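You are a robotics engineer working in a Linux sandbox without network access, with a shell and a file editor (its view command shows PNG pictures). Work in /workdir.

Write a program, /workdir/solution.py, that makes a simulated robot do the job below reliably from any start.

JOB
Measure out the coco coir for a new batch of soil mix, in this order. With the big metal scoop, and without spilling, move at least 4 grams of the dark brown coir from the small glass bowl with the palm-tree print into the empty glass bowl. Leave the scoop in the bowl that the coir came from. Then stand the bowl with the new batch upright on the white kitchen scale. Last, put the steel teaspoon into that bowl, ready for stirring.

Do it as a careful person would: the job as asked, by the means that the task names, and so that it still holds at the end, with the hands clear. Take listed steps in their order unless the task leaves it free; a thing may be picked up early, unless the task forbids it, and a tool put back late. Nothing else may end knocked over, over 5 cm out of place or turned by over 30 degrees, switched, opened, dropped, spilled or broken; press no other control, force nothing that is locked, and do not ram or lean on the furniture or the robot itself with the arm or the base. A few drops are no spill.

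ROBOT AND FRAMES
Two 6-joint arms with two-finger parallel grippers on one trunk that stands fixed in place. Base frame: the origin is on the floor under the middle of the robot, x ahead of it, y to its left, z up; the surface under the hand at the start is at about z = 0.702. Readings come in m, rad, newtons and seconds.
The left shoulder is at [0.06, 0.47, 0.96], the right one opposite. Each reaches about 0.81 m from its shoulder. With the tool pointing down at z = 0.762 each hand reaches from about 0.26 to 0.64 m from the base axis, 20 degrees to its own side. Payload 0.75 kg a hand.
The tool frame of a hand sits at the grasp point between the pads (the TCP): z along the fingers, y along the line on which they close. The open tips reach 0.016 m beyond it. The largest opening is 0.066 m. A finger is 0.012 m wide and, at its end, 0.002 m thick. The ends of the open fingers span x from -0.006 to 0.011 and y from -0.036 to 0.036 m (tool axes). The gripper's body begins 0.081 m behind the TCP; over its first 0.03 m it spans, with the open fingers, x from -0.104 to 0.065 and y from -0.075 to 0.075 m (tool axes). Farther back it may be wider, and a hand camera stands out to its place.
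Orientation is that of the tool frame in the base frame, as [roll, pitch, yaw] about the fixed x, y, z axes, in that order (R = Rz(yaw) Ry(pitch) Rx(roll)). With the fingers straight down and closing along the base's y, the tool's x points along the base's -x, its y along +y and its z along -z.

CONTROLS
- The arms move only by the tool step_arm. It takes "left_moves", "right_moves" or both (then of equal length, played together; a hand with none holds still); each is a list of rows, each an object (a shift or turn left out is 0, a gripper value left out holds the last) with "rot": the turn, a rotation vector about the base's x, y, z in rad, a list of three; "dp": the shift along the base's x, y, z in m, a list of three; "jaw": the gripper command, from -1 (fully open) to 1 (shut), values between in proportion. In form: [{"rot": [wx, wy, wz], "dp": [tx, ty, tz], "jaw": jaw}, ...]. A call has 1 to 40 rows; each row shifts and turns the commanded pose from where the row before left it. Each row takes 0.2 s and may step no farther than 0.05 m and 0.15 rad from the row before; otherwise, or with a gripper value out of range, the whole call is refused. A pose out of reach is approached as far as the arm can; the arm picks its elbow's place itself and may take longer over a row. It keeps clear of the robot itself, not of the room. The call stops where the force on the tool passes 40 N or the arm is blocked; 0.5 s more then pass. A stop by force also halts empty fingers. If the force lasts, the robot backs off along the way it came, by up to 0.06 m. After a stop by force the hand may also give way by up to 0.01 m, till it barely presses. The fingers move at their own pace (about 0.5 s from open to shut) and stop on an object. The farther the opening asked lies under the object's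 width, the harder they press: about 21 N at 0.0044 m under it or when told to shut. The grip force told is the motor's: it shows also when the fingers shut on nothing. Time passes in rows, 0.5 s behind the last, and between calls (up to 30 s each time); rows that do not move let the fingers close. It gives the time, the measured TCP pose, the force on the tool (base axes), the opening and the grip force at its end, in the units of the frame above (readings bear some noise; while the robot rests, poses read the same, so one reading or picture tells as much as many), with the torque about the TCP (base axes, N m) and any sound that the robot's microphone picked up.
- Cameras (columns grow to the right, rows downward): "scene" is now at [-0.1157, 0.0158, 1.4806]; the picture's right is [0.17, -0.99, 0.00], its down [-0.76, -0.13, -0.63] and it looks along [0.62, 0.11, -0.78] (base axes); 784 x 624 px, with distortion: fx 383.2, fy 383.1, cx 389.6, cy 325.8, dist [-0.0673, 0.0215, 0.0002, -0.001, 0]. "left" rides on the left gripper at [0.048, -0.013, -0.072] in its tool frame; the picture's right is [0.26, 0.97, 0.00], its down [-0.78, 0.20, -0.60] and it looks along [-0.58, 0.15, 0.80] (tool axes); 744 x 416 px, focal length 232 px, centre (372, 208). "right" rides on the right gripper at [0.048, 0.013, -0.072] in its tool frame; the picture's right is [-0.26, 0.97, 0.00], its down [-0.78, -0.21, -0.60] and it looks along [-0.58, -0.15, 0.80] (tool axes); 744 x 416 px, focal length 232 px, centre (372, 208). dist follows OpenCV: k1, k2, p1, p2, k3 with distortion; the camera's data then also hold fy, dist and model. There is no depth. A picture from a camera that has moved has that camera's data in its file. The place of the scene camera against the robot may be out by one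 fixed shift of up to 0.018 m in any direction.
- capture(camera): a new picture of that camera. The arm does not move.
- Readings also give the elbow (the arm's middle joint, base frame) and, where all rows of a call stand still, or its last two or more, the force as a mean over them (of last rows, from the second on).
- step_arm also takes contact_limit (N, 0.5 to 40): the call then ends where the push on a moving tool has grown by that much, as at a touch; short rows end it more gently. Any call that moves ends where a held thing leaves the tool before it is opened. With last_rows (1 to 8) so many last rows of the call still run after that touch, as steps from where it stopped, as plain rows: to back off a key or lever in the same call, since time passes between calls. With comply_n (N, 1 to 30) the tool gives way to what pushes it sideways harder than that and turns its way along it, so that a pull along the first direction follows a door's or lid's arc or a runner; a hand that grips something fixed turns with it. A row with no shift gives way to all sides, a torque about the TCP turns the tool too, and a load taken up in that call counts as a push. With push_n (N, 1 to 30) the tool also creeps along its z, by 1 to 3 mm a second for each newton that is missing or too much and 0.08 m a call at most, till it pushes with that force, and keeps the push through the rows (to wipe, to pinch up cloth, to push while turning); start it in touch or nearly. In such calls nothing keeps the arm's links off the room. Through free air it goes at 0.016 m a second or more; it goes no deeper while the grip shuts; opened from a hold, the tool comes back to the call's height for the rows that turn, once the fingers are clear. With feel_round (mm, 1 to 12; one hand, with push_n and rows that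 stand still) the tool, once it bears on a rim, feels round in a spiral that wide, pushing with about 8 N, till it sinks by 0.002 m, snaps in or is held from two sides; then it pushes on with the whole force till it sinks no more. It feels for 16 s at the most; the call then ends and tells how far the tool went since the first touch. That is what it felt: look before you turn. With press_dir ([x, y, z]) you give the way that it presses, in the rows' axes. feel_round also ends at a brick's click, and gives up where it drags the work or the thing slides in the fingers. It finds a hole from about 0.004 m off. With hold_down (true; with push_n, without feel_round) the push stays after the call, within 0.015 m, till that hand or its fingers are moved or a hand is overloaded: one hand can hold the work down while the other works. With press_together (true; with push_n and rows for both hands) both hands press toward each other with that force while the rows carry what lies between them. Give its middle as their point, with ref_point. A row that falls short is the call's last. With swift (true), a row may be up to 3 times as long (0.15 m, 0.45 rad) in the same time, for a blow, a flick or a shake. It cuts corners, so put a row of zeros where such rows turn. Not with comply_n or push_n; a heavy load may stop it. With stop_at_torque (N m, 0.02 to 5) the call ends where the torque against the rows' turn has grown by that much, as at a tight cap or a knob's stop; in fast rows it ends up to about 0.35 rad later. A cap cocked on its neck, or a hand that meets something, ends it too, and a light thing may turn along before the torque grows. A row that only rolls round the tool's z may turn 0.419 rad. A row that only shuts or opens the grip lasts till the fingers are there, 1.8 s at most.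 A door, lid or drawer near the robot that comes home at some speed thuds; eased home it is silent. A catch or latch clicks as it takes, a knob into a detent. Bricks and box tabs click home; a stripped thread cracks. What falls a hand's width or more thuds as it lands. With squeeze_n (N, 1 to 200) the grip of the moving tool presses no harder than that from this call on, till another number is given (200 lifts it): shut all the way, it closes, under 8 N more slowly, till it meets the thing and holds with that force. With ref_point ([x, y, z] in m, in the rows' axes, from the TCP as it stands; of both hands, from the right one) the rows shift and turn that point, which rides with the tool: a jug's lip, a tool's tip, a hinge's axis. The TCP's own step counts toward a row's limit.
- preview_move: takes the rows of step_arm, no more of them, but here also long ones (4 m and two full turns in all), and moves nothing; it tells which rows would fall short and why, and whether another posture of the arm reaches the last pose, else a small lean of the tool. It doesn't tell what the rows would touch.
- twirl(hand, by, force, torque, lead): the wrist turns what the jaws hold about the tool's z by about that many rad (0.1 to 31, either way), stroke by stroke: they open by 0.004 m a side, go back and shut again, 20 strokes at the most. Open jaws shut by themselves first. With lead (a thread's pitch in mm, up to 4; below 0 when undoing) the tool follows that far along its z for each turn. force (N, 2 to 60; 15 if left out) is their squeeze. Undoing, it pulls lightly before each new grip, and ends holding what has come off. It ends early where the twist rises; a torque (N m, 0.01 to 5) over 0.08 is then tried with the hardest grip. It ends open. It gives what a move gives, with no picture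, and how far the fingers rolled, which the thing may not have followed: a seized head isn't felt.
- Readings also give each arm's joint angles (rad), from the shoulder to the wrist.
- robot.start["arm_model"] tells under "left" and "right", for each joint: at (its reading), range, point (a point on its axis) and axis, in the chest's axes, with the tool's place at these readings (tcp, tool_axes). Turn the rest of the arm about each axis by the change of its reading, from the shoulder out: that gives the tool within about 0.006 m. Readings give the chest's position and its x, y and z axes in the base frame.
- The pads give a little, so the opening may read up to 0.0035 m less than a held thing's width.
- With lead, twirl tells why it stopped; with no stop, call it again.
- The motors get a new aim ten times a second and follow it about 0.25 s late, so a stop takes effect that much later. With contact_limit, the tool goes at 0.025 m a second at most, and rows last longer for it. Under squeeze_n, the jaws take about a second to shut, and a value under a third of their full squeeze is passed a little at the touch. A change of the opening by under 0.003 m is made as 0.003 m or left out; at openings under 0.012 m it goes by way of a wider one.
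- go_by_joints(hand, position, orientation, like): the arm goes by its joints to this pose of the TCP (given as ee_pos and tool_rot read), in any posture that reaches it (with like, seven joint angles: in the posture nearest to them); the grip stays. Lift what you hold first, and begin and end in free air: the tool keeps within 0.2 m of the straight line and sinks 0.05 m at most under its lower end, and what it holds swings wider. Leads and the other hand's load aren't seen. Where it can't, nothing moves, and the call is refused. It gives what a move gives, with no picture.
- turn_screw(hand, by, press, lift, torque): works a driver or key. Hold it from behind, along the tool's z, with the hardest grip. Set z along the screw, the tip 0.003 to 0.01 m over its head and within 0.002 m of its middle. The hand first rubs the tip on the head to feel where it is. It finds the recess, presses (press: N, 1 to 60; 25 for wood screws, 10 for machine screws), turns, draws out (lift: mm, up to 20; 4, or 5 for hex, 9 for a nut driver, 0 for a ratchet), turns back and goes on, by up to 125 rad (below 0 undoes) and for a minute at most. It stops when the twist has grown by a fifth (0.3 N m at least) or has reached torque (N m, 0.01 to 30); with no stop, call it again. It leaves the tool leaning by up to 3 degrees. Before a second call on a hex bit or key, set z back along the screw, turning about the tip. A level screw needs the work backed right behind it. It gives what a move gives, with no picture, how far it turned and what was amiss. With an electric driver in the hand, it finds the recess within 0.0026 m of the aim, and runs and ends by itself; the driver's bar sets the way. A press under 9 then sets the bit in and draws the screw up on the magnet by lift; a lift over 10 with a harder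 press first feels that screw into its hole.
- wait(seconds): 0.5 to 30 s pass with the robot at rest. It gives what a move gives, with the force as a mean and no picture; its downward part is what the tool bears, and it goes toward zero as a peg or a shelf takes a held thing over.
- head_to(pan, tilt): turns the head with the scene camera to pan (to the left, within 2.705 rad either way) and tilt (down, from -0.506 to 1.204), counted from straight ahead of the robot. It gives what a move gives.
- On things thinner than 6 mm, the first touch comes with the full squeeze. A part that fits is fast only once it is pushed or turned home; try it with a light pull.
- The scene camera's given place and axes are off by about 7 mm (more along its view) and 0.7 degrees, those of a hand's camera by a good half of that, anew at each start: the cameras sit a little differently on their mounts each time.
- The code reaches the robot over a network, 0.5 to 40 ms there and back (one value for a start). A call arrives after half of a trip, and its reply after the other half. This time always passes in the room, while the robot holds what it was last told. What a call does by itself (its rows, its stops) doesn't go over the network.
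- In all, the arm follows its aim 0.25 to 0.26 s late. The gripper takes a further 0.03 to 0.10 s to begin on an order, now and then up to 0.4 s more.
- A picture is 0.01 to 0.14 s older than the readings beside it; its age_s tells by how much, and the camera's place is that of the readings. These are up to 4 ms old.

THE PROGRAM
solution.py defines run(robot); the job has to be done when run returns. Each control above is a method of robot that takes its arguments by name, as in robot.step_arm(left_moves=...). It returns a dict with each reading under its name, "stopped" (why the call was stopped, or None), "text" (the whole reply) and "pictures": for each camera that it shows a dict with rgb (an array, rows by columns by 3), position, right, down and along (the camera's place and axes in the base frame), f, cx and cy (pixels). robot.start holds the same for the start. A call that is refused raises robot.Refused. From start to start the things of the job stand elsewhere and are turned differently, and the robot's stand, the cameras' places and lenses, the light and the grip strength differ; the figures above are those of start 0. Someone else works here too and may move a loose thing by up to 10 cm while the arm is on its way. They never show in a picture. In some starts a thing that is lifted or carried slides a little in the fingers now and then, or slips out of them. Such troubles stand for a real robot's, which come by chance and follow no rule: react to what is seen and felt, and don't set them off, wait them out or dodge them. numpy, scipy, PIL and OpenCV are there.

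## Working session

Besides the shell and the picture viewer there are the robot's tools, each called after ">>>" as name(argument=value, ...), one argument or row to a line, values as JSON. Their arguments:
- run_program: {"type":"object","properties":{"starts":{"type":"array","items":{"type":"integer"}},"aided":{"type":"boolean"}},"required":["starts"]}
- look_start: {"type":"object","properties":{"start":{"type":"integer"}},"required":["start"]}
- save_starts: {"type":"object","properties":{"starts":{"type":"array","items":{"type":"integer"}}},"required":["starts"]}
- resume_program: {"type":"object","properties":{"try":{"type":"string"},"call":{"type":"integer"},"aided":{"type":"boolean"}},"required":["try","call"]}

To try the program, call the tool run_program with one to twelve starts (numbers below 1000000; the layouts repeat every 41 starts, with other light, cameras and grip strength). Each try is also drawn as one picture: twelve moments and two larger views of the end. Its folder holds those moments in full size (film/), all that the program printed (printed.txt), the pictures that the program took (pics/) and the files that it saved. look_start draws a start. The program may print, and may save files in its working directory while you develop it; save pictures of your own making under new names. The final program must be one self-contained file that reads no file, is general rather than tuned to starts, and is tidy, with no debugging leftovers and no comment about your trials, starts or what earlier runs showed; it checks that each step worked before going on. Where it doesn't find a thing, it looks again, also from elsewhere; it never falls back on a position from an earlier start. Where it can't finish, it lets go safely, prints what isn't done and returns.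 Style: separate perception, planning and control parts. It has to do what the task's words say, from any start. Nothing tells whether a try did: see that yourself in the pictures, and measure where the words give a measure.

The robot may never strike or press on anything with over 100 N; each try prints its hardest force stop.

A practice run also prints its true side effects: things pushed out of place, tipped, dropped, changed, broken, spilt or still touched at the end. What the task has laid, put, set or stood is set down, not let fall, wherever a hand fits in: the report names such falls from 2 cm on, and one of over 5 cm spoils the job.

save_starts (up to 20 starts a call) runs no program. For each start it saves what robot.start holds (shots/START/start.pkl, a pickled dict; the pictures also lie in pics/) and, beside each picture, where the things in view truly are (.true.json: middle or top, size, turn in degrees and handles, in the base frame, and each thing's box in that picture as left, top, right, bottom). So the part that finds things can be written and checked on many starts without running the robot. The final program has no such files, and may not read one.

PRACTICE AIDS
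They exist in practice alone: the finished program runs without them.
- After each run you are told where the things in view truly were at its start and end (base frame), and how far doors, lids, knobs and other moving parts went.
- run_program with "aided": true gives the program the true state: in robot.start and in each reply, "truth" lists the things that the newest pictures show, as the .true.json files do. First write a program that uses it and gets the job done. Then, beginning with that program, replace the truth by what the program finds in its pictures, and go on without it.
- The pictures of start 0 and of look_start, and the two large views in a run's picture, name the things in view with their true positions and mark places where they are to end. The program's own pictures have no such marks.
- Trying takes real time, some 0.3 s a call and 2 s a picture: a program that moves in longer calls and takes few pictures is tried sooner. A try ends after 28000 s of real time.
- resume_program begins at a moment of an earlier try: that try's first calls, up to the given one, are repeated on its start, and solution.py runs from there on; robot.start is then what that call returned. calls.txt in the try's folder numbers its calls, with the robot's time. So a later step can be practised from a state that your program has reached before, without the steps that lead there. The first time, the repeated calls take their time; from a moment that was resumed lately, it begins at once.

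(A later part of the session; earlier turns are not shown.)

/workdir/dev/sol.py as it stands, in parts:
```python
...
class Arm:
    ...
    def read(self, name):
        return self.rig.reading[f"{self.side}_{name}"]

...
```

```bash
cd /workdir; cat src/50_planning.py
```

```text
# =============================================================================
# Planning
# =============================================================================

HEADINGS = np.radians(np.arange(-180, 180, 15))
TURNS = Pose(R=rot_z(HEADINGS))
HOVER = 0.05
MARGIN = 0.045
GAPE = 0.036
# The scoop, tip up, with its load over the middle of a bowl.
POISED = Pose(UP * (BATCH_BOWL.height + 0.06), rot_y(np.radians(-10))) @ Pose(-SCOOP.LOAD)


class World:
    """Where things stand, as last seen; and how much of the safety margins is given up for want of room."""

    def __init__(self):
        self.poses = {}
        self.clutter = Clutter({}, [])
        self.failed_grips = []
        self.leeway = 0.0

    def distance(self, points, ignore=()):
        """How far the points lie from the robot's base plate and from the things."""
        nearest = box_distance(points, *PLATE) - 0.008
        for shape, pose in self.poses.items():
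            if shape not in ignore:
                nearest = np.minimum(nearest, shape.distance(pose.inv().apply(points)))
        return nearest

    def scoop_over_bowls(self):
        """Whether the scoop's load is in or over one of the bowls, or between them."""
        line = np.linspace(self.poses[COIR_BOWL].p, self.poses[BATCH_BOWL].p, 5)
        return np.linalg.norm((line - self.poses[SCOOP].apply(SCOOP.LOAD))[:, :2], axis=1).min() < 0.07


def hold_across(point, lean, roll, flip):
    """Tool poses on a handle that lies along x: straight down, but leaning toward x and rolled about it."""
    return Pose(point, rot_x(roll) @ rot_y(np.pi - lean) @ rot_z(np.where(flip, 0, np.pi)))


def lowered(bowl, poses, points, gap):
    """The poses, in the bowl's frame, moved up or down till the points lie that gap over the glass."""
    return poses.shifted(bowl.lift(poses.apply(points), gap)[..., None] * UP)


def kept_over(poses, points, height):
    """The poses, raised where the points would lie under that height."""
    return poses.shifted(np.maximum(height - poses.apply(points)[..., 2].min(-1), 0)[..., None] * UP)


def digging(course, near_gap):
    """Poses of the scoop in the coir bowl, for its pitches (degrees) and its tip's places from the middle."""
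    pitch, place = np.transpose(course)
    R = rot_y(np.radians(pitch))
    poses = Pose(place[:, None] * [1, 0, 0] - turned(R, SCOOP.TIP), R)
    poses = lowered(COIR_BOWL, poses, SCOOP.hull, np.where(SCOOP.hull[:, 0] > 0.09, 0.002, near_gap))
    return kept_over(poses, SCOOP.handle_balls[:, :3], BATCH_BOWL.height + 0.026)


def pouring(aside, twist):
    """Poses of the scoop over the batch bowl's floor from level to past upright, tipping aside and twisting."""
    overturn = np.radians(98) + 0.15 * np.abs(aside)
    last = Pose(R=rot_z(twist) @ rot_exp(overturn[:, None] * heading(aside + np.pi / 2)))
    R = Pose().toward(last[:, None], np.arange(1, 9) / 8).R
    poses = lowered(BATCH_BOWL, Pose(-turned(R, SCOOP.LOAD), R), SCOOP.hull, 0.012)
    poses = kept_over(poses, SCOOP.hull, 0.04)
    return Pose.courses(POISED, *(poses[:, k] for k in range(8)))


def carrying(start, end, height, pivot):
    """Seven poses that lift a thing, take it across and set it down; it turns about its pivot on the way."""
    first, last = ((pose @ Pose(pivot)) for pose in (start, end))
    top = np.maximum(first.p[..., 2], last.p[..., 2]) + height
    first, last = (pose.shifted((top - pose.p[..., 2])[..., None] * UP) for pose in (first, last))
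    across = [first.toward(last, share) @ Pose(-pivot) for share in np.linspace(0, 1, 5)]
    return Pose.courses(start, *across, end)


def ferry_stops(poses):
    """Poses of the scoop, about level, with its load over the line between the bowls; and how awkward each is."""
    first, last = (poses[bowl].p + POISED.apply(SCOOP.LOAD) for bowl in (COIR_BOWL, BATCH_BOWL))
    shares = np.linspace(0, 1, int(np.linalg.norm(last - first) / 0.054) + 2)
    share, rise, pitch, roll, yaw = combinations(shares, [0.0, 0.035], np.radians([-12, 0, 14]),
                                                 np.radians([-14, 0, 14]), HEADINGS)
    stops = Pose(first + np.outer(share, last - first) + np.outer(rise, UP), rot_z(yaw) @ rot_y(pitch) @ rot_x(roll))
    low_over_rims = (rise == 0) & (share % 1 > 0)
    return stops @ Pose(-SCOOP.LOAD), 9 * (pitch + 0.21)**2 + 2 * np.abs(roll) + 0.4 * low_over_rims


def dipping(pose):
    """The scoop's poses from poised over the coir bowl to one in it, with its load over the bowl all the while."""
    load = Pose(SCOOP.LOAD)
    turning = (POISED @ load).toward((pose @ load).shifted(UP * 0.05), np.linspace(0, 1, 5))
    return Pose.chain(turning @ load.inv(), pose.shifted(UP * 0.025))


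def entered(ways, skipped):
    """The ways as they are and, for a scoop that can't be held level, without their first poses; and a cost for that."""
    late = ways[:, np.maximum(np.arange(ways.shape[1]), skipped)]
    return Pose(np.r_[ways.p, late.p], np.r_[ways.R, late.R]), np.repeat([0.0, 0.6], ways.shape[0])


def gape_for(askew):
    """How wide the fingers open for a thing that lies askew between them."""
    return GAPE if abs(bearing(askew.R[:, 0])) < 0.5 else 1.5 * GAPE


def closing_in(shape, tools, gape=GAPE):
    """Courses of the open hand toward holds: from hovering to as near as the table lets the fingertips come."""
    way = unit(-tools.R[..., 2] + (10 * UP if shape is SPOON else 0))
    lack = TABLE + 0.002 - tools.apply(HAND.tips(gape))[..., 2].min(-1)
    short = np.maximum(lack, 0) / np.maximum(way[..., 2], 0.3)
    return Pose.courses(*(tools.shifted(way * (short + more)[..., None]) for more in (HOVER, HOVER / 2, 0)))


def carried(shape, hold):
    """The balls of a held thing in the tool's frame."""
    return placed(hold.inv(), shape.balls)


def scoop_holds():
    """Holds on the scoop, how awkward each is, and how far askew the fingers may close.

    On the handle's neck, with the fingertips against the pan, it can't droop. A pinch of the pan's wall only serves to move it.
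    """
    lean, roll, flip = combinations(np.radians([0, 10, 20, 30, 40]), np.radians([-15, 0, 15, 30]), [False, True])
    neck = hold_across(np.zeros(3), lean, roll, flip)
    neck = neck.shifted(np.outer(neck.apply(HAND.tips(0.0))[..., 0].max(-1) + 0.001, [-1, 0, 0]))
    x, side, tilt, inward, turn = combinations([0.03, 0.06], [-1, 1], np.radians([-20, 0, 20]),
                                               np.radians([-5, 10, 25]), [False, True])
    wall = hold_across(np.c_[x, side * 0.036, 0.014 + 0 * x], tilt, -side * inward, turn)
    awkward = np.r_[0.5 * np.abs(roll - 0.1), 0.3 + np.abs(tilt) + 1.5 * np.abs(inward - 0.17)]
    return Pose.chain(neck, wall), awkward, np.zeros(1)


def spoon_holds():
    """The same for the teaspoon, with the tips of the shut fingers just over the table."""
    x, lean, roll, flip = combinations([-0.035, -0.008, 0.012], np.radians([-52, -44, -36, -27, -15, 0, 15, 27, 36, 44, 52]),
                                       np.radians([-17, -10, -5, 0, 5, 10, 17]), [False, True])
    holds = hold_across(np.c_[x, 0 * x, 0.005 + 0 * x], lean, roll, flip)
    holds = holds @ Pose([0, 0, -0.012])
    holds = holds.shifted(np.outer(0.001 - holds.apply(HAND.tips(0.006))[..., 2].min(-1), UP))
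    return holds, 0.8 * lean**2 + 12 * roll**2 + 20 * np.abs(x + 0.008), np.radians(np.arange(-56, 57, 14))


def cheapest(cost, failure):
    """The index of the least cost."""
    if not np.isfinite(cost).any():
        raise NoWay(failure)
    return np.unravel_index(np.argmin(cost), cost.shape)


STROKE = digging([(65, -0.028), (58, -0.016), (50, -0.001), (43, 0.014), (37, 0.028), (32, 0.035), (26, 0.038),
                  (19, 0.038), (12, 0.038), (4, 0.037), (-4, 0.035), (-12, 0.033)], 0.005)
STROKE = Pose.chain(dipping(STROKE[0]), STROKE, POISED)
BEDDING = digging([(55, -0.008), (45, 0.012), (37, 0.028), (31, 0.039)], 0.003)
BEDDING = Pose.chain(dipping(BEDDING[0]), BEDDING, digging([(29, 0.04)], 0.0))
POUR_ASIDE, POUR_TWIST = combinations(np.radians([-20, 0, 20]), np.radians(np.arange(-120, 121, 30)))
POURS = pouring(POUR_ASIDE, POUR_TWIST)
HOLDS = {SCOOP: scoop_holds(), SPOON: spoon_holds()}


class Planner:
    """Finds moves for one arm that it can reach and that keep clear of everything."""

    def __init__(self, arm, other, world):
        self.arm, self.other, self.world = arm, other, world

    def tightness(self, q, opening, load, ignore, margin=0.0):
        """For each posture: the least clearance of forearm, hand and load, and a cost for passing close."""
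        elbow, wrist, tool = self.arm.kin.links(q)
        parts = [(HAND.fingers(opening), 0.006), (HAND.BODY, 0.03)] + ([] if load is None else [(load, 0.02)])
        riding = np.concatenate([part for part, _ in parts])
        fore = wrist[..., None, :] + np.linspace(0.15, 1, 6)[:, None] * (elbow - wrist)[..., None, :]
        middles = np.concatenate([tool.apply(riding[:, :3]), fore], -2)
        radii = np.r_[riding[:, 3], [0.04] * 6]
        room = np.concatenate([[room] * len(part) for part, room in parts] + [[0.03] * 6])
        firm = np.where(room < 0.03, 0.0, 0.005)
        clear = self.world.distance(middles, ignore) - radii - firm
        if self.other not in ignore:
            clear = np.minimum(clear, ball_distance(middles, self.other.bulk()) - radii - 0.02)
        clear = np.minimum(clear, middles[..., 2] - radii - TABLE + 0.004 - 4 * firm)
        room = np.maximum(room, margin) - firm
        cost = 30 * np.maximum(room - clear, 0).max(-1)
        cost += 60 * np.maximum(room + radii - self.world.clutter.distance(middles), 0).max(-1)
        return clear.min(-1) + self.world.leeway, cost

    def rate(self, tools, opening, load=None, ignore=(), margin=0.0):
        """A cost for each course of tool poses (the last axis); infinite where it can't be followed."""
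        q = self.arm.inverse(tools)
        room, steps = self.arm.room(q).min(-1), np.abs(np.diff(q, axis=-2))
        able = (room > 0.04) & (steps.max((-1, -2), initial=0) < 1.2)
        cost = np.where(able, 8 * np.maximum(0.45 - room, 0)**2 + 0.05 * steps[..., [3, 5]].sum((-1, -2)), np.inf)
        places = np.argwhere(able)
        for k in range(0, len(places), 200):
            index = tuple(places[k:k + 200].T)
            clear, tight = self.tightness(q[index], opening, load, ignore, margin)
            cost[index] += np.where(clear.min(-1) > 0.6 * margin, tight.max(-1), np.inf)
        return cost

    def route(self, goal, load=None, ignore=()):
        """Joint angles by which the arm gets to the goal's: straight, or rising and drawing in on the way."""
        start, opening = self.arm.target(), self.arm.opening()

        def ways_out(q):
            tool = self.arm.forward(q)
            inward = unit((self.arm.kin.shoulder - tool.p) * [1, 1, 0])
            shifts = [UP * 0.06, UP * 0.14, UP * 0.14 + inward * 0.06, UP * 0.22 + inward * 0.1, -0.08 * tool.R[:, 2]]
            steps = self.arm.inverse(tool.shifted(np.array(shifts)))
            return [[]] + [[step] for step in steps if self.arm.room(step) > 0 and np.abs(step - q).max() < 1.5]

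        least = min(0.01, self.tightness(np.array([start, goal]), opening, load, ignore)[0].min() - 0.002)
        middle = (start + goal) / 2
        routes = [[start, *out, *via, *home, goal] for out in ways_out(start) for home in ways_out(goal)
                  for via in ([], [np.r_[middle[0], PARKED[1:3], middle[3:]]])]
        costs = []
        for route in routes:
            legs = np.abs(np.diff(route, axis=0)) @ [1, 1, 1, 0.3, 0.5, 0.3]
            dense = np.concatenate([np.linspace(a, b, int(leg / 0.06) + 2) for a, b, leg in zip(route, route[1:], legs)])
            clear, tight = self.tightness(dense, opening, load, ignore, MARGIN)
            costs.append(0.5 * legs.sum() + tight.sum() if clear.min() > least else np.inf)
            if len(costs) == 1 and tight.max() == 0:
                break
        return routes[cheapest(np.array(costs), f"the {self.arm.side} arm finds no free way")[0]][1:]

    def rising(self, load, ignore):
        """The tool's way up by a hand's width, or as far as it gets; a load under the plate's edge is drawn out first."""
        out, aside, height = combinations([0.0, 0.03, 0.06, 0.09], [0.0, -0.04, 0.04], [0.02, 0.05, 0.08, 0.11])
        lifted = self.arm.pose().shifted(UP * 0.012)
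        drawn = lifted.shifted(np.c_[out, aside, 0 * out])
        ways = Pose.courses(lifted, *(drawn.shifted(np.outer(share * height, UP)) for share in (0.0, 0.3, 0.6, 1.0)))
        cost = self.rate(ways[:, 1:], 0.018, load, ignore) + 8 * np.hypot(out, aside) - 20 * height
        return ways[cost.argmin()]

    def view(self, points, distance, toward=None, unlike=()):
        """The cost and pose of the best view of the points: clear of the fingers, along a direction, and a new one."""
        point, camera = (points.min(0) + points.max(0)) / 2, self.arm.camera
        around, dip, roll, farther, nod = combinations(HEADINGS[::2], np.radians([28, 40, 55, 70, 85]), HEADINGS[::2],
                                                       [0.0, 0.06, 0.14, 0.25], [0.25, 0.45])
        aim = rot_z(around) @ rot_y(np.pi / 2 + dip) @ rot_z(roll)
        sight = aim[..., 2]
        R = aim @ rot_x(-0.07 * self.arm.kin.sign) @ rot_y(nod)
        tools = Pose(point - (distance + farther)[:, None] * sight - turned(R, camera.pose.p), R)
        cost = 1 - sight @ unit(-UP if toward is None else toward) + 4 * farther
        cost += 0.04 * np.abs(self.arm.inverse(tools) - self.arm.target()).sum(-1)
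        cost += 2.5 * (1 - camera.shows(tools.inv().apply(points)).mean(-1))
        line = point - sight[:, None] * np.linspace(0.06, distance, 5)[:, None]
        cost += 20 * np.maximum(0.03 - ball_distance(line, self.other.bulk()).min(-1), 0)
        for eye in unlike:
            cost += 6 * np.maximum(sight @ unit(point - eye) - 0.8, 0)
        cost += 2 * self.rate(tools[:, None], FULL_OPENING, margin=MARGIN)
        return cost.min(), tools[cost.argmin()]

    def reaching(self, shape, poses, holds, gape=GAPE):
        """The cost of closing in on the thing, or of drawing back from it, at these poses with these holds."""
        tools = poses @ holds
        courses = closing_in(shape, tools, gape)[..., ::2]
        short = np.linalg.norm(tools.p - courses[..., -1].p, axis=-1)
        allowed = SPOON.underside(holds.apply([0, 0, 0.012])[..., 0]) - 0.001 if shape is SPOON else 0.007
        cost = self.rate(courses, gape, ignore=(shape, self.other)) + np.where(short < allowed, 80 * short, np.inf)
        for failed in self.world.failed_grips:
            alike = (tools.R * failed.R).sum((-1, -2)) > 2.9
            cost += 0.5 * (alike & (np.linalg.norm(tools.p - failed.p, axis=-1) < 0.02))
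        return cost

    def picking(self, shape):
        """For each hold on a utensil: the turn that the closing fingers give it, and the cost of taking it so."""
        holds, awkward, skews = HOLDS[shape]
        pivots = holds.apply([0, 0, 0.012]) * [1, 0, 0]
        askew = Pose(pivots, rot_z(skews)[:, None]) @ Pose(-pivots)
        gripped = self.world.poses[shape] @ askew
        reach = np.array([self.reaching(shape, gripped[k], holds, gape_for(askew[k, 0])) for k in range(len(skews))])
        bumping = self.world.distance(gripped.apply(shape.balls[::4, :3]), (shape,)).min(-1) < 0.012
        reach += 2 * skews[:, None]**2 + 4 * np.abs(skews[:, None]) * bumping
        return askew[reach.argmin(0), np.arange(len(awkward))], reach.min(0) + awkward

    def free_places(self, shape):
        """Poses near a utensil's present one in which it can lie on the table."""
        here = self.world.poses[shape]
        x, y, yaw = combinations(np.arange(-0.2, 0.13, 0.04), np.arange(-0.2, 0.21, 0.04), HEADINGS)
        places = Pose(np.c_[here.p[0] + x, here.p[1] + y, np.full(len(x), TABLE)], rot_z(yaw)) @ shape.LYING
        points = places.apply(shape.balls[::2, :3])
        free = (self.world.distance(points, (shape,)).min(-1) > 0.025) & (points[..., 0].min(-1) > PLATE[1, 0] + 0.03)
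        free &= places.p[:, 1] < self.world.poses[SCALE].p[1]
        return places[free & (self.world.clutter.distance(points).min(-1) > 0.02)]

    def shifting(self, shape, places, worth):
        """The best way to move a utensil to one of the places: its cost, the hold, its turn and the way."""
        askew, reach = self.picking(shape)
        first = np.argsort(reach)[:8]
        holds, askew, reach = HOLDS[shape][0][first], askew[first], reach[first]
        leaving = self.reaching(shape, places, holds[:, None])
        best = np.argsort(worth + 0.3 * leaving.min(0))[:60]
        heights = np.array([0.012, 0.04] if shape is SCOOP else [0.012, 0.04, 0.1])
        ways = carrying((self.world.poses[shape] @ askew)[:, None, None], places[best][:, None], heights, shape.GRIP)
        cost = np.stack([self.rate(ways[k][..., 1:-1] @ holds[k], 0.018, carried(shape, holds[k]), (shape, self.other))
                         for k in range(len(first))])
        cost = 0.3 * (cost + leaving[:, best, None]) + worth[best, None] + 3 * heights + reach[:, None, None]
        k, place, height = np.unravel_index(cost.argmin(), cost.shape)
        return cost.min(), holds[k], askew[k], ways[k, place, height]

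    def wielding(self, ways, hold):
        """The cost of the scoop's ways in a bowl: hand and handle have to keep clear."""
        return self.rate(ways @ hold, 0.018, placed(hold.inv(), SCOOP.handle_balls), (SCOOP, self.other))

    def ferries(self, starts, ends, hold):
        """The cost of taking the level scoop from each start to each end, and a function that gives such a way."""
        stops, cost = ferry_stops(self.world.poses)
        cost += self.rate(stops[:, None] @ hold, 0.018, carried(SCOOP, hold), (SCOOP, self.other))
        poses, first = Pose.chain(starts, ends, stops[np.isfinite(cost)]), starts.shape[0]
        cost = np.r_[np.zeros(first + ends.shape[0]), cost[np.isfinite(cost)]]
        loads = poses.apply(SCOOP.LOAD)
        marks = np.c_[self.arm.inverse(poses @ hold) / 0.45, loads / 0.06]
        widest = cdist(marks, marks, "chebyshev")
        linked = widest < 1
        widest = np.where(cdist(loads[:first, :2], loads[:, :2]) < 0.06, widest[:first], np.inf)
        linked[:first] = widest < np.clip(1.3 * widest[:, first:].min(1, keepdims=True), 1, 4)
        links = linked * (0.005 + cdist(marks, marks)) * (0.05 + 0.1 * (cost + cost[:, None]))
        total, before = dijkstra(links, indices=range(first), return_predecessors=True)

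        def way(start, end):
            visited = [first + end]
            while visited[0] != start:
                visited.insert(0, before[start, visited[0]])
            return poses[visited]

        return total[:, first:first + ends.shape[0]], way

    def joining(self, ways, cost, hold):
        """The best of these ways of the scoop, from where it is now: the ferry to its start, over the rims, and the way."""
        cheapest(cost, "the scoop can't be used as it is held")
        ways, cost = ways[np.isfinite(cost)], cost[np.isfinite(cost)]
        start = kept_over(self.world.poses[SCOOP], SCOOP.hull, TABLE + BATCH_BOWL.height + 0.02)
        fares, ferry = self.ferries(start[None], ways[:, 0], hold)
        best, = cheapest(cost + fares[0], "the scoop can't be brought there")
        return ferry(0, best), ways[best]

    def pours(self, hold):
        """The best pours into the batch bowl for each heading, beginning poised over it, and their costs."""
        headings = self.world.poses[BATCH_BOWL] @ TURNS
        cost = self.wielding(headings[:, None, None] @ POURS[:, [1, 2, 4, 6, 8]], hold) + 0.4 * np.abs(POUR_ASIDE)
        ways, late = entered(headings[:, None] @ POURS[cost.argmin(1)], 1)
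        return ways, self.wielding(ways, hold) + late + 0.4 * np.abs(np.tile(POUR_ASIDE[cost.argmin(1)], 2))

    def strokes(self, hold):
        """Strokes through the coir, and their costs with the pour that follows."""
        strokes = (self.world.poses[COIR_BOWL] @ TURNS)[:, None] @ STROKE
        cost = self.wielding(strokes, hold)
        able = np.isfinite(cost)
        if able.any():
            pours, pour_cost = self.pours(hold)
            best = np.argsort(pour_cost)[:10]
            cost[able] += (self.ferries(strokes[able, -1], pours[best, 0], hold)[0] + pour_cost[best]).min(1)
        return strokes, cost

    def scoop_use(self, holds):
        """What the later work costs with each hold on the scoop."""
        return np.array([self.strokes(holds[k])[1].min() if x < 0 else np.inf for k, x in enumerate(holds.p[:, 0])])

    def beddings(self, hold, next_hold=None):
        """Ways to lay the scoop into the coir bowl, and their costs: to be taken anew, or else with its handle out of the way."""
        ways, cost = entered((self.world.poses[COIR_BOWL] @ TURNS)[:, None] @ BEDDING, 2)
        cost += self.wielding(ways, hold) + self.reaching(SCOOP, ways[:, -1], hold)
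        if next_hold:
            return ways, cost + 3 * np.tile(np.minimum(self.strokes(next_hold)[1], 3), 2)
        handle = ways[:, -1].apply([-0.09, 0, 0])
        for shape in (BATCH_BOWL, SPOON):
            cost += 6 * np.maximum(0.24 - np.linalg.norm((handle - self.world.poses[shape].p)[:, :2], axis=1), 0)
        return ways, cost

    def bowl_grip(self, bowl, goal):
        """A hold on the bowl's rim from which it can be stood at the goal."""
        around, lean, flip = combinations(HEADINGS, np.radians([-30, -15, 0, 15, 30]), [False, True])
        level = bowl.height - 0.014
        wall = np.array([0, np.interp(level, bowl.levels, bowl.radii) - bowl.WALL / 2, level])
        holds = Pose(R=rot_z(around)) @ hold_across(wall, lean, np.radians(-12), flip)
        standing = self.world.poses[bowl]
        cost = self.reaching(bowl, standing, holds) + np.abs(lean)
        best = np.argsort(cost)[:40]
        cost = cost[best] + [self.bowl_ways(bowl, standing, holds[k], goal)[1].min() for k in best]
        return holds[best[cheapest(cost, f"the {bowl.name} can't be reached")]]

    def bowl_ways(self, bowl, start, hold, goal):
        """Ways to stand the held bowl upright at the goal, turned more or less, and their costs."""
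        turns = np.radians(np.arange(-120, 121, 15))
        ends = Pose(goal, rot_z(bearing(start.R[:, 0]) + turns))
        rise = max(goal[2], TABLE + SCALE.PAN[2]) + 0.028 - max(goal[2], start.p[2])
        ways = carrying(start, ends, max(rise, 0.0), np.zeros(3))
        ignore = (bowl, SCALE, SPOON, self.other)
        cost = self.rate(ways @ hold, 0.004, ignore=ignore) + 0.3 * np.abs(turns)
        return ways, cost + self.reaching(bowl, ends, hold)

    def spoon_use(self, holds):
        """What laying the teaspoon into the batch bowl costs with each hold."""
        return self.spoon_ways(holds[:, None, None])[1].min(-1)

    def spoon_ways(self, hold):
        """Ways to lay the held teaspoon on the batch bowl's floor with its handle on the rim, and their costs."""
        R = rot_y(np.radians(38))
        leaning = lowered(BATCH_BOWL, Pose([0.02, 0, 0] - turned(R, SPOON.TIP), R), SPOON.hull, 0.003)
        ways = (self.world.poses[BATCH_BOWL] @ TURNS)[:, None] @ leaning.shifted(np.outer([0.09, 0.03, 0], UP))
        ignore = (SPOON, self.other)
        return ways, self.rate(ways @ hold, 0.02, ignore=ignore)


def plan_pick(planners, shape, use_of):
    """How to pick up a utensil: the arm's side, a hold, the turn that the closing fingers give it, and a way.

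    The way is None if the hold serves for the later work, whose cost use_of tells.
    Otherwise it lays the utensil where a better hold can be had.
    """
    holds, awkward, _ = HOLDS[shape]
    patience = 5.0 if shape is SCOOP and planners[0].world.scoop_over_bowls() else 1.2
    uses = np.array([use_of(planner, holds) + awkward for planner in planners])
    user = cheapest(uses, f"the {shape.name} can't be brought where it is needed")[0]
    options = []
    for planner, use in zip(planners, uses):
        askew, reach = planner.picking(shape)
        k = np.argmin(reach + use)
        options.append((reach[k] + use[k], planner.arm.side, holds[k], askew[k], None))
    if min(option[0] for option in options) > uses.min() + patience:
        places, later = planners[user].free_places(shape), np.argsort(uses[user])[:8]
        distance, angle = planners[user].world.poses[shape].gap(places)
        worth = (planners[user].reaching(shape, places[:, None], holds[later]) + uses[user, later]).min(-1)
        for planner in planners:
            if np.isfinite(worth).any() and np.isfinite(planner.picking(shape)[1]).any():
                cost, *move = planner.shifting(shape, places, worth + 1.5 * distance + 0.1 * angle)
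                options.append((cost + 0.5, planner.arm.side, *move))
    best, = cheapest(np.array([option[0] for option in options]), f"the {shape.name} can't be picked up where it lies")
    return options[best][1:]
```

```bash
cd /workdir; cat src/60_job.py
```

```text
# =============================================================================
# The job
# =============================================================================

SIGHT = {SCOOP: 0.24, SPOON: 0.22, COIR_BOWL: 0.25, BATCH_BOWL: 0.27, SCALE: 0.32}
GRIPPED = {SCOOP: (0.009, 0.026), BATCH_BOWL: (0.001, 0.012), SPOON: (0.001, 0.012)}
GRAMS_ASKED = 4.0
NUDGE = 0.009
MOST_LEEWAY = 0.008
ROUNDS = 12


class Worker:
    """One arm with its planner: it travels, looks, grips, carries and lets go."""

    def __init__(self, rig, side, other_side, world):
        self.rig, self.arm, self.world = rig, rig.arms[side], world
        self.plan = Planner(self.arm, rig.arms[other_side], world)
        self.mate = self.held = self.hold = self.meant_hold = self.origin = None

    def park(self):
        if self.held is None and np.abs(self.arm.target() - PARKED).max() > 0.25:
            self.arm.glide(self.plan.route(PARKED))

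    def travel(self, tool):
        """Go to a pose by a free way."""
        self.mate.park()
        load = None if self.held is None else carried(self.held, self.hold)
        self.arm.glide(self.plan.route(self.arm.inverse(tool), load, (self.held,)))
        self.note_load()

    def slide(self, tools, step=0.012, turn=0.07, **options):
        """Go straight from pose to pose."""
        self.mate.park()
        path = self.arm.inverse(in_steps(Pose.chain(self.arm.forward(self.arm.target()), tools), step, turn))
        if self.arm.room(path[1:]).min() < -0.1 or np.abs(np.diff(path, axis=0)).max() > 0.8:
            raise Trouble(f"the {self.arm.side} arm can't follow its way")
        self.arm.follow(path[1:], **options)
        self.note_load()

    def carry(self, poses, step=0.012, turn=0.07):
        self.slide(poses @ self.hold, step, turn)

    def grips(self):
        """Whether the fingers stand as far apart as the held thing is thick."""
        by_wall = self.held is SCOOP and self.hold.p[0] > 0
        least, most = (-1, 0.008) if by_wall else GRIPPED[self.held]
        return least <= self.arm.opening() <= most

    def note_load(self):
        if self.held is not None:
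            self.world.poses[self.held] = self.arm.pose() @ self.hold.inv()
            if not self.grips():
                raise Trouble(f"the {self.held.name} isn't in the fingers")

    def look(self, slack=0.002):
        """A picture by the hand's camera; with little slack, what it shows is placed as this hand sees it."""
        view = self.rig.look(self.arm.side)
        view.slack[:2] = slack
        return view

    def release(self):
        shape, self.held = self.held, None
        self.arm.grip(0.8 * GAPE)
        self.slide(closing_in(shape, self.arm.forward(self.arm.target()))[0])

    def withdraw(self):
        """After a mishap: let go of what isn't gripped any more, and rise clear of the work."""
        if self.held is not None:
            self.world.poses[self.held] = self.arm.pose() @ self.hold.inv()
            self.held = self.held if self.grips() else None
        if self.held is None and self.arm.opening() < 0.7 * GAPE:
            self.arm.grip(GAPE)
        tool = self.arm.pose()
        lowest = tool.p if self.held is None else (tool @ self.hold.inv()).apply(self.held.MIDDLE)
        if lowest[2] < TABLE + 0.12 and self.held is not BATCH_BOWL:
            clear = tool if self.held else tool.shifted(-0.02 * tool.R[:, 2])
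            self.slide(Pose.chain(clear, clear.shifted(UP * min(TABLE + 0.13 - lowest[2], 0.08))))
            self.arm.settle()

    def put_back(self):
        """Set the held thing down where it was taken from."""
        self.travel(self.origin.shifted(UP * 0.04) @ self.hold)
        self.carry(self.origin, 0.005)
        self.release()


class Job:
    """The steps in their order. Each looks first, tells whether its result is there, and else works toward it."""

    def __init__(self, robot):
        self.rig, self.world = Rig(robot), World()
        self.poses = self.world.poses
        self.right, self.left = self.workers = [Worker(self.rig, *sides, self.world) for sides in (SIDES, SIDES[::-1])]
        self.right.mate, self.left.mate = self.left, self.right
        self.sweeps = self.loads = 0

    # ---- Looking

    def sweep(self):
        """Pictures of the whole table by the free hands and the head; each time from other places."""
        postures = SURVEY_POSTURES + np.array([0.12, -0.1, 0, 0, 0, 0.5]) * np.sin(2.0 * self.sweeps)
        self.sweeps += 1
        views = []
        for worker in self.workers:
            worker.mate.park()
            for joints in postures[worker.plan.tightness(postures, FULL_OPENING, None, ())[0] > 0.02]:
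                if not worker.held:
                    worker.arm.glide(worker.plan.route(joints), 0.045, 0.14)
                    views.append(worker.look())
            worker.park()
        return views + [self.rig.look("scene")]

    def survey(self):
        """Look over the table from many sides, calibrate by that, and find the things."""
        for arm in self.rig.arms.values():
            arm.glide([PARKED], 0.045, 0.14)
        self.rig.aim_head(0.0, 0.85)
        views = self.sweep()
        calibrate(self.rig, views)
        self.poses.clear()
        for shape in (SCALE, BATCH_BOWL, COIR_BOWL, SCOOP, SPOON):
            pose = find(shape, self.poses, views)
            if pose is None:
                raise Trouble(f"the {shape.name} can't be found")
            self.poses[shape] = pose
        self.world.clutter = Clutter(self.poses, views)
        return True

    def observe(self, shape, farther=0.0, toward=None, earlier=()):
        """A picture of a thing by a free hand's camera, from another side than the earlier ones."""
        points, eyes = self.poses[shape].apply(shape.outline(UP)[0][::4]), [view.pose.p for view in earlier]
        options = [(*worker.plan.view(points, SIGHT[shape] + farther, toward, eyes), worker)
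                   for worker in self.workers if not worker.held]
        best, = cheapest(np.array([option[0] for option in options]), "no camera can get a view")
        _, tool, worker = options[best]
        worker.travel(tool)
        if worker.arm.opening() < FULL_OPENING - 0.005:
            worker.arm.grip(FULL_OPENING)
        return worker.look()

    def note(self, shape, views):
        """Note where the pictures show a resting thing. Tells whether they show it."""
        pose = locate(shape, self.poses, views)
        if pose is not None:
            self.poses[shape] = pose
        return pose is not None

    def search(self, shape):
        """Look for a lost thing all over the table."""
        pose = find(shape, self.poses, self.sweep())
        if pose is not None:
            self.poses[shape] = pose

    def inspect(self, shape):
        """Look at a resting thing from close by; from farther off and then all over the table if it isn't found."""
        views = []
        for farther in (0.0, 0.0, 0.08, 0.08, 0.15, 0.15):
            views.append(self.observe(shape, farther, earlier=views))
            if len(views) > 1:
                latest = views[-3:] + [self.rig.look("scene")]
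                if self.note(shape, latest):
                    return latest
        self.search(shape)
        raise Trouble(f"the {shape.name} isn't where it was last seen")

    def stayed(self, shape, views):
        """Whether a thing is about where it was last seen."""
        before = self.poses[shape]
        if not self.note(shape, views):
            self.inspect(shape)
        distance, angle = before.gap(self.poses[shape])
        return distance < 0.012 and angle < 0.2

    def check_hold(self, worker, target):
        """Measure how the held thing sits in the fingers. Returns pictures of the target beside it."""
        shape, pose = worker.held, self.poses[worker.held]
        aside = np.cross(UP, pose.R[:, 0]) if shape is SCOOP else np.zeros(3)
        aside *= np.sign(aside @ (pose.p - worker.mate.arm.kin.shoulder))
        sides = []
        for _ in range(2):
            for thing, toward in ((shape, aside - UP), (target, None)):
                with suppress(NoWay):
                    sides.append(self.observe(thing, toward=toward, earlier=sides))
            worker.mate.park()
            views = sides + [worker.look(0.0005), self.rig.look("scene")]
            pose = worker.arm.pose() @ worker.hold.inv()
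            pose = pose if shape is SPOON else in_hand(shape, pose, worker.arm.pose(), views)
            if pose:
                break
        else:
            raise Trouble(f"the {shape.name} isn't seen in the hand")
        worker.hold = pose.inv() @ worker.arm.pose()
        worker.note_load()
        if shape is SCOOP:
            for view in views:
                view.hide(pose.apply(shape.hull))
        return views

    def lies_in(self, shape, bowl):
        return holds_tip(bowl, self.poses[bowl], shape, self.poses[shape])

    def grams_in_batch(self):
        view = self.observe(BATCH_BOWL)
        view.hide(self.poses[SCOOP].apply(SCOOP.hull))
        self.stayed(BATCH_BOWL, [view, self.rig.look("scene")])
        return coir_grams(self.poses[BATCH_BOWL], view)

    # ---- Handling

    def grasp(self, worker, shape, hold, askew=Pose()):
        """Close in on a thing and grip it, unless it has been moved meanwhile."""
        gape = gape_for(askew)
        ahead = np.array([NUDGE * (shape is SCOOP and hold.p[0] < 0), 0, 0])
        landing = askew @ hold.shifted(-ahead)
        self.world.failed_grips.append(self.poses[shape] @ askew @ hold)
        worker.arm.grip(gape)
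        worker.travel(closing_in(shape, self.poses[shape] @ landing, gape)[0])
        hovering = worker.arm.target()
        if not self.stayed(shape, [worker.look(0.0003), self.rig.look("scene")]) or (hovering != worker.arm.target()).any():
            raise Trouble(f"the {shape.name} isn't where it was")
        course = closing_in(shape, self.poses[shape] @ landing, gape)
        worker.slide(course[1])
        worker.arm.settle()
        worker.slide(course[2], 0.008, contact_limit=36)
        if ahead.any():
            worker.arm.grip(0.7 * gape)
            worker.slide(course[2].shifted(self.poses[shape].R @ ahead * 1.3), 0.006)
        worker.arm.grip(0.0)
        worker.origin = self.poses[shape] @ askew
        worker.held, worker.hold, worker.meant_hold = shape, worker.origin.inv() @ worker.arm.pose(), hold
        worker.note_load()
        self.world.failed_grips.pop()

    def take(self, workers, shape, use_of):
        """Pick up a utensil with a hold that serves for its use, or else lay it where such a hold can be had."""
        side, hold, askew, way = plan_pick([worker.plan for worker in workers], shape, use_of)
        worker = self.workers[SIDES.index(side)]
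        self.grasp(worker, shape, hold, askew)
        if way is None:
            worker.slide(worker.plan.rising(carried(shape, worker.hold), (shape, worker.mate.arm)))
        else:
            worker.carry(way[1:-1])
            worker.arm.settle()
            worker.carry(way[-1], 0.008)
            worker.release()

    def line_up(self, worker, target, approach):
        """Approach a target till it and the hold are seen to be as planned. Returns the rest of the way."""
        self.note(target, self.check_hold(worker, target))
        for _ in range(4):
            way = approach()
            hold, way = worker.hold, self.poses[target].inv() @ way
            if self.stayed(target, self.check_hold(worker, target)) and hold.gap(worker.hold)[1] < 0.12:
                way = self.poses[target] @ way
                worker.carry(way[0], 0.008, 0.04)
                worker.arm.settle()
                return way[1:]
        raise Trouble(f"the {worker.held.name} can't be lined up with the {target.name}")

    def poise(self, ways_of):
        """Bring the scoop over a bowl, to the start of the best of its ways there; once it was in one, it is kept level."""
        worker = self.right
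        ways, cost = ways_of(worker.hold)
        if self.world.scoop_over_bowls() and worker.origin.p[2] > TABLE + 0.04:
            ferry, way = worker.plan.joining(ways, cost, worker.hold)
            worker.carry(ferry, 0.008, 0.04)
        else:
            way = ways[cheapest(cost, "the scoop can't be brought over the bowl")]
            worker.travel(way[0] @ worker.hold)
        return way

    def move_load(self):
        """One stroke through the coir, one pour, and back over the coir bowl."""
        worker = self.right
        stroke = self.line_up(worker, COIR_BOWL, partial(self.poise, worker.plan.strokes))
        dip, dig, rise = stroke[:5], stroke[5:11], stroke[11:]
        worker.carry(dip, 0.01, 0.07)
        worker.origin = dig[-1]
        worker.carry(Pose.chain(dig, rise), 0.005, 0.04)
        pour = self.line_up(worker, BATCH_BOWL, partial(self.poise, worker.plan.pours))
        poised = self.poses[SCOOP]
        self.loads += 1
        worker.carry(pour, 0.006, 0.05)
        self.rig.robot.wait(seconds=1.0)
        worker.carry(Pose.chain(pour[::-1], poised), 0.012, 0.1)
        self.check_hold(worker, BATCH_BOWL)
        self.poise(worker.plan.beddings)

    def lay_scoop(self, next_hold=None):
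        """Lay the held scoop into the coir bowl."""
        worker = self.right
        beddings = partial(worker.plan.beddings, next_hold=next_hold)
        worker.carry(self.line_up(worker, COIR_BOWL, partial(self.poise, beddings)), 0.007, 0.06)
        worker.release()

    def bring_bowl(self):
        """Carry the batch bowl, upright, to just over the scale's pan."""
        worker, held = self.left, self.poses[BATCH_BOWL]
        upright = Pose(held.p, rot_z(bearing(held.R[:, 0])))
        ways, cost = worker.plan.bowl_ways(BATCH_BOWL, upright, worker.hold, self.poses[SCALE].apply(SCALE.PAN))
        way = ways[cheapest(cost, "the batch bowl can't be brought to the scale")]
        worker.carry(way[1:-1])
        return way[-2:]

    def bring_spoon(self, worker):
        ways, cost = worker.plan.spoon_ways(worker.hold)
        way = ways[cheapest(cost, "the teaspoon can't be brought into the batch bowl")]
        worker.travel(way[0] @ worker.hold)
        return way

    # ---- The steps

    def fill(self):
        scoop_away = np.linalg.norm((self.poses[SCOOP].apply(SCOOP.LOAD) - self.poses[BATCH_BOWL].p)[:2]) > BATCH_BOWL.radius
        if self.loads and scoop_away and self.grams_in_batch() > GRAMS_ASKED * 1.22:
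            return True
        if not self.right.held:
            self.inspect(SCOOP)
            self.take([self.right], SCOOP, Planner.scoop_use)
        if self.right.held:
            try:
                self.move_load()
            except NoWay:
                self.lay_scoop(self.right.meant_hold)
        return False

    def leave_scoop(self):
        worker = self.right
        if not worker.held:
            self.note(COIR_BOWL, self.inspect(SCOOP))
            if self.lies_in(SCOOP, COIR_BOWL):
                return True
            self.take([worker], SCOOP, Planner.scoop_use)
        if worker.held:
            self.lay_scoop()
        return False

    def weigh(self):
        worker = self.left
        if not worker.held:
            self.stayed(SCALE, self.inspect(BATCH_BOWL))
            pan = self.poses[SCALE].apply(SCALE.PAN)
            if np.linalg.norm(self.poses[BATCH_BOWL].p - pan) < 0.025:
                return True
            self.grasp(worker, BATCH_BOWL, worker.plan.bowl_grip(BATCH_BOWL, pan))
            worker.carry(worker.origin.shifted(UP * 0.045), 0.008)
            worker.arm.settle()
        standing = self.line_up(worker, SCALE, self.bring_bowl)[-1]
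        worker.carry(standing.shifted(UP * -0.008), 0.004)
        worker.release()
        return False

    def add_spoon(self):
        if not any(worker.held for worker in self.workers):
            self.note(BATCH_BOWL, self.inspect(SPOON))
            if self.lies_in(SPOON, BATCH_BOWL):
                return True
            self.take(self.workers, SPOON, Planner.spoon_use)
        for worker in self.workers:
            if worker.held:
                worker.carry(self.line_up(worker, BATCH_BOWL, partial(self.bring_spoon, worker)), 0.008)
                worker.release()
        return False

    def attempt(self, action):
        """The action's result, or the trouble that it ran into."""
        try:
            return action()
        except (Trouble, self.rig.robot.Refused) as trouble:
            return trouble

    def achieve(self, step):
        """Work at a step till its result is seen. Returns what kept it from being done, if anything."""
        problem, self.world.leeway = "its result isn't seen", 0.0
        for _ in range(ROUNDS):
            outcome = self.attempt(step)
            if outcome is True:
                return None
            if isinstance(outcome, NoWay):
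                self.world.leeway = min(self.world.leeway + 0.002, MOST_LEEWAY)
            if outcome:
                problem = outcome
                for worker in self.workers:
                    self.attempt(worker.withdraw)
        return problem

    def work(self):
        steps = [("finding the things", self.survey), ("moving the coir into the empty bowl", self.fill),
                 ("leaving the scoop in the coir bowl", self.leave_scoop),
                 ("standing the batch on the scale", self.weigh), ("putting the teaspoon in", self.add_spoon)]
        for k, (_, step) in enumerate(steps):
            problem = self.achieve(step)
            if problem:
                print(f"Stopped, since {problem}. Not done: {'; '.join(name for name, _ in steps[k:])}.")
                break
        if self.right.held is SCOOP and self.world.scoop_over_bowls():
            self.attempt(self.lay_scoop)
        for worker in self.workers:
            if worker.held:
                self.attempt(worker.put_back)
            self.attempt(worker.park)


def run(robot):
    Job(robot).work()
```

```bash
cd /workdir; cp -r src dev/src_1320; cat dev/trace.py; cat dev/truth.py | head -40; awk 'length>120{print FILENAME": "FNR": "length}' src/*.py; grep -h -i "calib\|agree" runs/03[234]_*/out.txt | head -30
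```

```text
# logging around the job
def _fmt(T): return 'None' if T is None else f"{np.round(T.p*1000).astype(int)} ypr{np.round(Rotation.from_matrix(T.R).as_euler('ZYX',degrees=True)).astype(int)}"
def _traced(cls,name,after=None):
    f=getattr(cls,name)
    def g(self,*a,**k):
        rob=self.rig.robot; sh=[x.name for x in a if hasattr(x,'name')]
        P(f"[{rob.n} v{len(VIEWS)} t{self.rig.reading['clock']:.0f}]",name,*sh)
        r=f(self,*a,**k)
        if after: after(self,r,*a)
        return r
    setattr(cls,name,g)
def _held(job,r,w,*a):
    t=job.rig.robot.truth.get(NAMES[w.held]); P('   held',w.held.name,'open',round(w.arm.opening(),4),'F',np.round(w.arm.read('contact_force'),0),'hold',_fmt(w.hold),(t['centre'],t['tilt']) if t else '')
for _n in ('survey','inspect','take','move_load','fill','leave_scoop','weigh','add_spoon'): _traced(Job,_n)
_traced(Job,'grams_in_batch',lambda job,r:(P('   grams',r),print(f'g={r:.1f}',end=' ')))
_attempt=Job.attempt
def _att(s,a):
    r=_attempt(s,a)
    if isinstance(r,Exception): P('   TROUBLE',s.rig.robot.n,r); print('T:',s.rig.robot.n,str(r)[:70])
    return r
Job.attempt=_att
_traced(Job,'grasp',lambda job,r,w,sh,hold,*a:P('   ->',w.arm.side,'open',w.arm.opening(),'planned',_fmt(hold),'err',(w.hold.p-hold.p)*1000)); _traced(Job,'check_hold',_held); _traced(Worker,'release')
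FITS=[]; _refine=refine; _last=[]
def refine(*a,**k):
    r=_refine(*a,**k); _last.append(r); return r
def _logged(name):
    f=globals()[name]
    def g(shape,*a):
        _last.clear(); views=a[-1]; before=a[0].get(shape) if isinstance(a[0],dict) else a[0]; t0=_time.process_time()
        args=[{s.name:(T.p,T.R) for s,T in x.items()} if isinstance(x,dict) else (x.p,x.R) for x in a[:-1]]
        r=f(shape,*a); ids=[VIEWS.index(v) for v in views]
        FITS.append((name,shape.name,args,ids,None if r is None else (r.p,r.R)))
        own=[e for p,e in _last if r is not None and np.linalg.norm(p.p-r.p)<1e-9]; far=[e for p,e in _last if len(e) and (r is None or np.linalg.norm(p.apply(shape.MIDDLE)-r.apply(shape.MIDDLE))>0.03)]
        ev=lambda es:(lambda e:f'{e.mean():.2f}/{len(e)}')(max(es,key=lambda e:(e-0.15).sum())) if es else '-'
        mv='' if r is None or before is None else f"moved {np.round((r.apply(shape.MIDDLE)-before.apply(shape.MIDDLE))*1000).astype(int)} {np.degrees(before.gap(r)[1]):.0f}deg"
        P(f'   #{len(FITS)-1} {name} {shape.name} v{ids[0]}-{ids[-1]} {_fmt(r)} ev {ev(own)} other {ev(far)} {mv} {_time.process_time()-t0:.1f}s')
        return r
    globals()[name]=g
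for _n in ('find','locate','in_hand'): _logged(_n)
_take0=Spy._take
def _take(s,r):
    for t in r.get('truth') or []:
        o=s.truth.get(t['name'])
        if o and 'centre' in t and 'button' not in t['name'] and 'tumbler' not in t['name'] and (np.abs(np.array(o['centre'])-t['centre']).max()>0.003 or o.get('tilt')!=t.get('tilt')) and not any(w.held and NAMES[w.held]==t['name'] for w in (JOB[0].workers if JOB else [])):
            P('   MOVED',s.n+1,t['name'],o['centre'],o['yaw'],'->',t['centre'],t['yaw'],'tilt',t['tilt'])
    _take0(s,r)
Spy._take=_take
JOB=[]; _init=Job.__init__
def _job_init(s,robot): _init(s,robot); JOB[:]=[s]
Job.__init__=_job_init
_run=run
def run(robot):
    robot=Spy(robot,REPLAY)
    try: _run(robot)
    except Exception: P(_tb.format_exc()); print(_tb.format_exc()[-400:])
    finally:
        import resource; P('peak MB',resource.getrusage(resource.RUSAGE_SELF).ru_maxrss//1024,'cpu',round(_time.process_time())); dump(robot,FITS)
def _read_scale(job):
    w=job.left; S=job.poses[SCALE]; pts=S.apply([[-0.1,-0.03,0.018],[-0.07,0.05,0.018],[-0.1,0.05,0.018],[-0.07,-0.03,0.018]])
    try:
        w.travel(w.plan.view(pts,0.2,toward=S.R[:,0]*0.9-UP)[1]); v=w.look()
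    except Trouble: return
    a,b=np.meshgrid(np.arange(0.1,-0.12,-0.0007),np.arange(0.09,-0.09,-0.0007),indexing='ij')
    cv2.imwrite('display.png',v.sample(v.rgb,S.apply(np.stack([a,b,0*a+0.018],-1)))[...,::-1])
_weigh=Job.weigh
def _weigh2(job):
    r=_weigh(job)
    if r is True: _read_scale(job)
    return r
Job.weigh=_weigh2
# truth in place of perception
NAMES={SCOOP:'flour scoop',SPOON:'teaspoon',SCALE:'kitchen scale',COIR_BOWL:'small palm-print bowl',BATCH_BOWL:'medium palm-print bowl'}
def true_pose(shape,T,guess=None):
    t=T[NAMES[shape]]; c=np.array(t['centre']); yaw=np.radians(t['yaw'])
    if shape is SCOOP:
        if t['tilt']<4: return Pose(np.r_[c[:2],c[2]+0.001],rot_z(yaw+np.pi))@Pose([-0.02,0,0],rot_x(np.radians(-10.2)))
        d=unit(c-t['handles'][0]); R=rot_z(bearing(d))@rot_y(-np.arcsin(d[2])+0.06)
        return Pose(c,R)@Pose([-0.02,0,0.001])
    if shape is SPOON and t['tilt']>10 and t.get('handles'):
        d=unit(c-t['handles'][0]); return Pose(c,rot_z(bearing(d))@rot_y(-np.arcsin(d[2])))@Pose([0,0,-0.007])
    if shape is SPOON: return Pose(c-UP*0.007,rot_z(yaw))
    if shape is SCALE: return Pose(np.r_[c[:2],TABLE],rot_z(yaw+np.pi/2))
    return Pose(np.r_[c[:2],t['foot_top_z'][0]],np.eye(3) if guess is None else rot_z(bearing(guess.R[:,0])))
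src/15_shapes.py: 225: 121
src/20_control.py: 82: 122
src/40_perception.py: 27: 121
src/40_perception.py: 232: 125
src/40_perception.py: 313: 126
src/40_perception.py: 323: 121
src/50_planning.py: 101: 121
src/50_planning.py: 127: 128
src/50_planning.py: 141: 125
src/50_planning.py: 222: 121
src/50_planning.py: 230: 122
src/50_planning.py: 333: 124
src/50_planning.py: 364: 130
src/60_job.py: 222: 124
src/60_job.py: 264: 124
src/60_job.py: 317: 125
```

```bash
cd /workdir; cat src/*.py > /tmp/all.py; python3 - <<'E'
import ast,re,collections
src=open('/tmp/all.py').read()
t=ast.parse(src)
names=set()
for n in ast.walk(t):
    if isinstance(n,(ast.FunctionDef,ast.ClassDef)): names.add(n.name)
    if isinstance(n,ast.Name) and isinstance(n.ctx,ast.Store): names.add(n.id)
    if isinstance(n,ast.Attribute) and isinstance(n.ctx,ast.Store): names.add(n.attr)
    if isinstance(n,ast.arg): names.add(n.arg)
    if isinstance(n,ast.alias): names.add(n.asname or n.name)
for n in sorted(names):
    c=len(re.findall(r'\b'+re.escape(n)+r'\b',src))
    if c<2: print(n,c)
E
python3 -m pyflakes /tmp/all.py 2>&1 | head; ls runs | tail -20; ls runs/034_start83 runs/034_start83/film | head -50
```

```text
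__getitem__ 1
__matmul__ 1
wrap 1
python3.13: No module named pyflakes
032_start35
032_start38
032_start39
032_start70
033_start101
033_start42
033_start43
033_start53
033_start59
033_start67
033_start77
033_start78
034_start83
034_start85
034_start86
034_start88
034_start89
034_start90
034_start91
034_start92
runs/034_start83:
calls.txt
display.png
film
film.png
log.pkl
out.txt
pics
printed.txt
solution.py

runs/034_start83/film:
00_0s.png
01_78s.png
02_156s.png
03_268s.png
04_444s.png
05_574s.png
06_639s.png
07_757s.png
08_872s.png
09_972s.png
10_1011s.png
11_1065s.png
```

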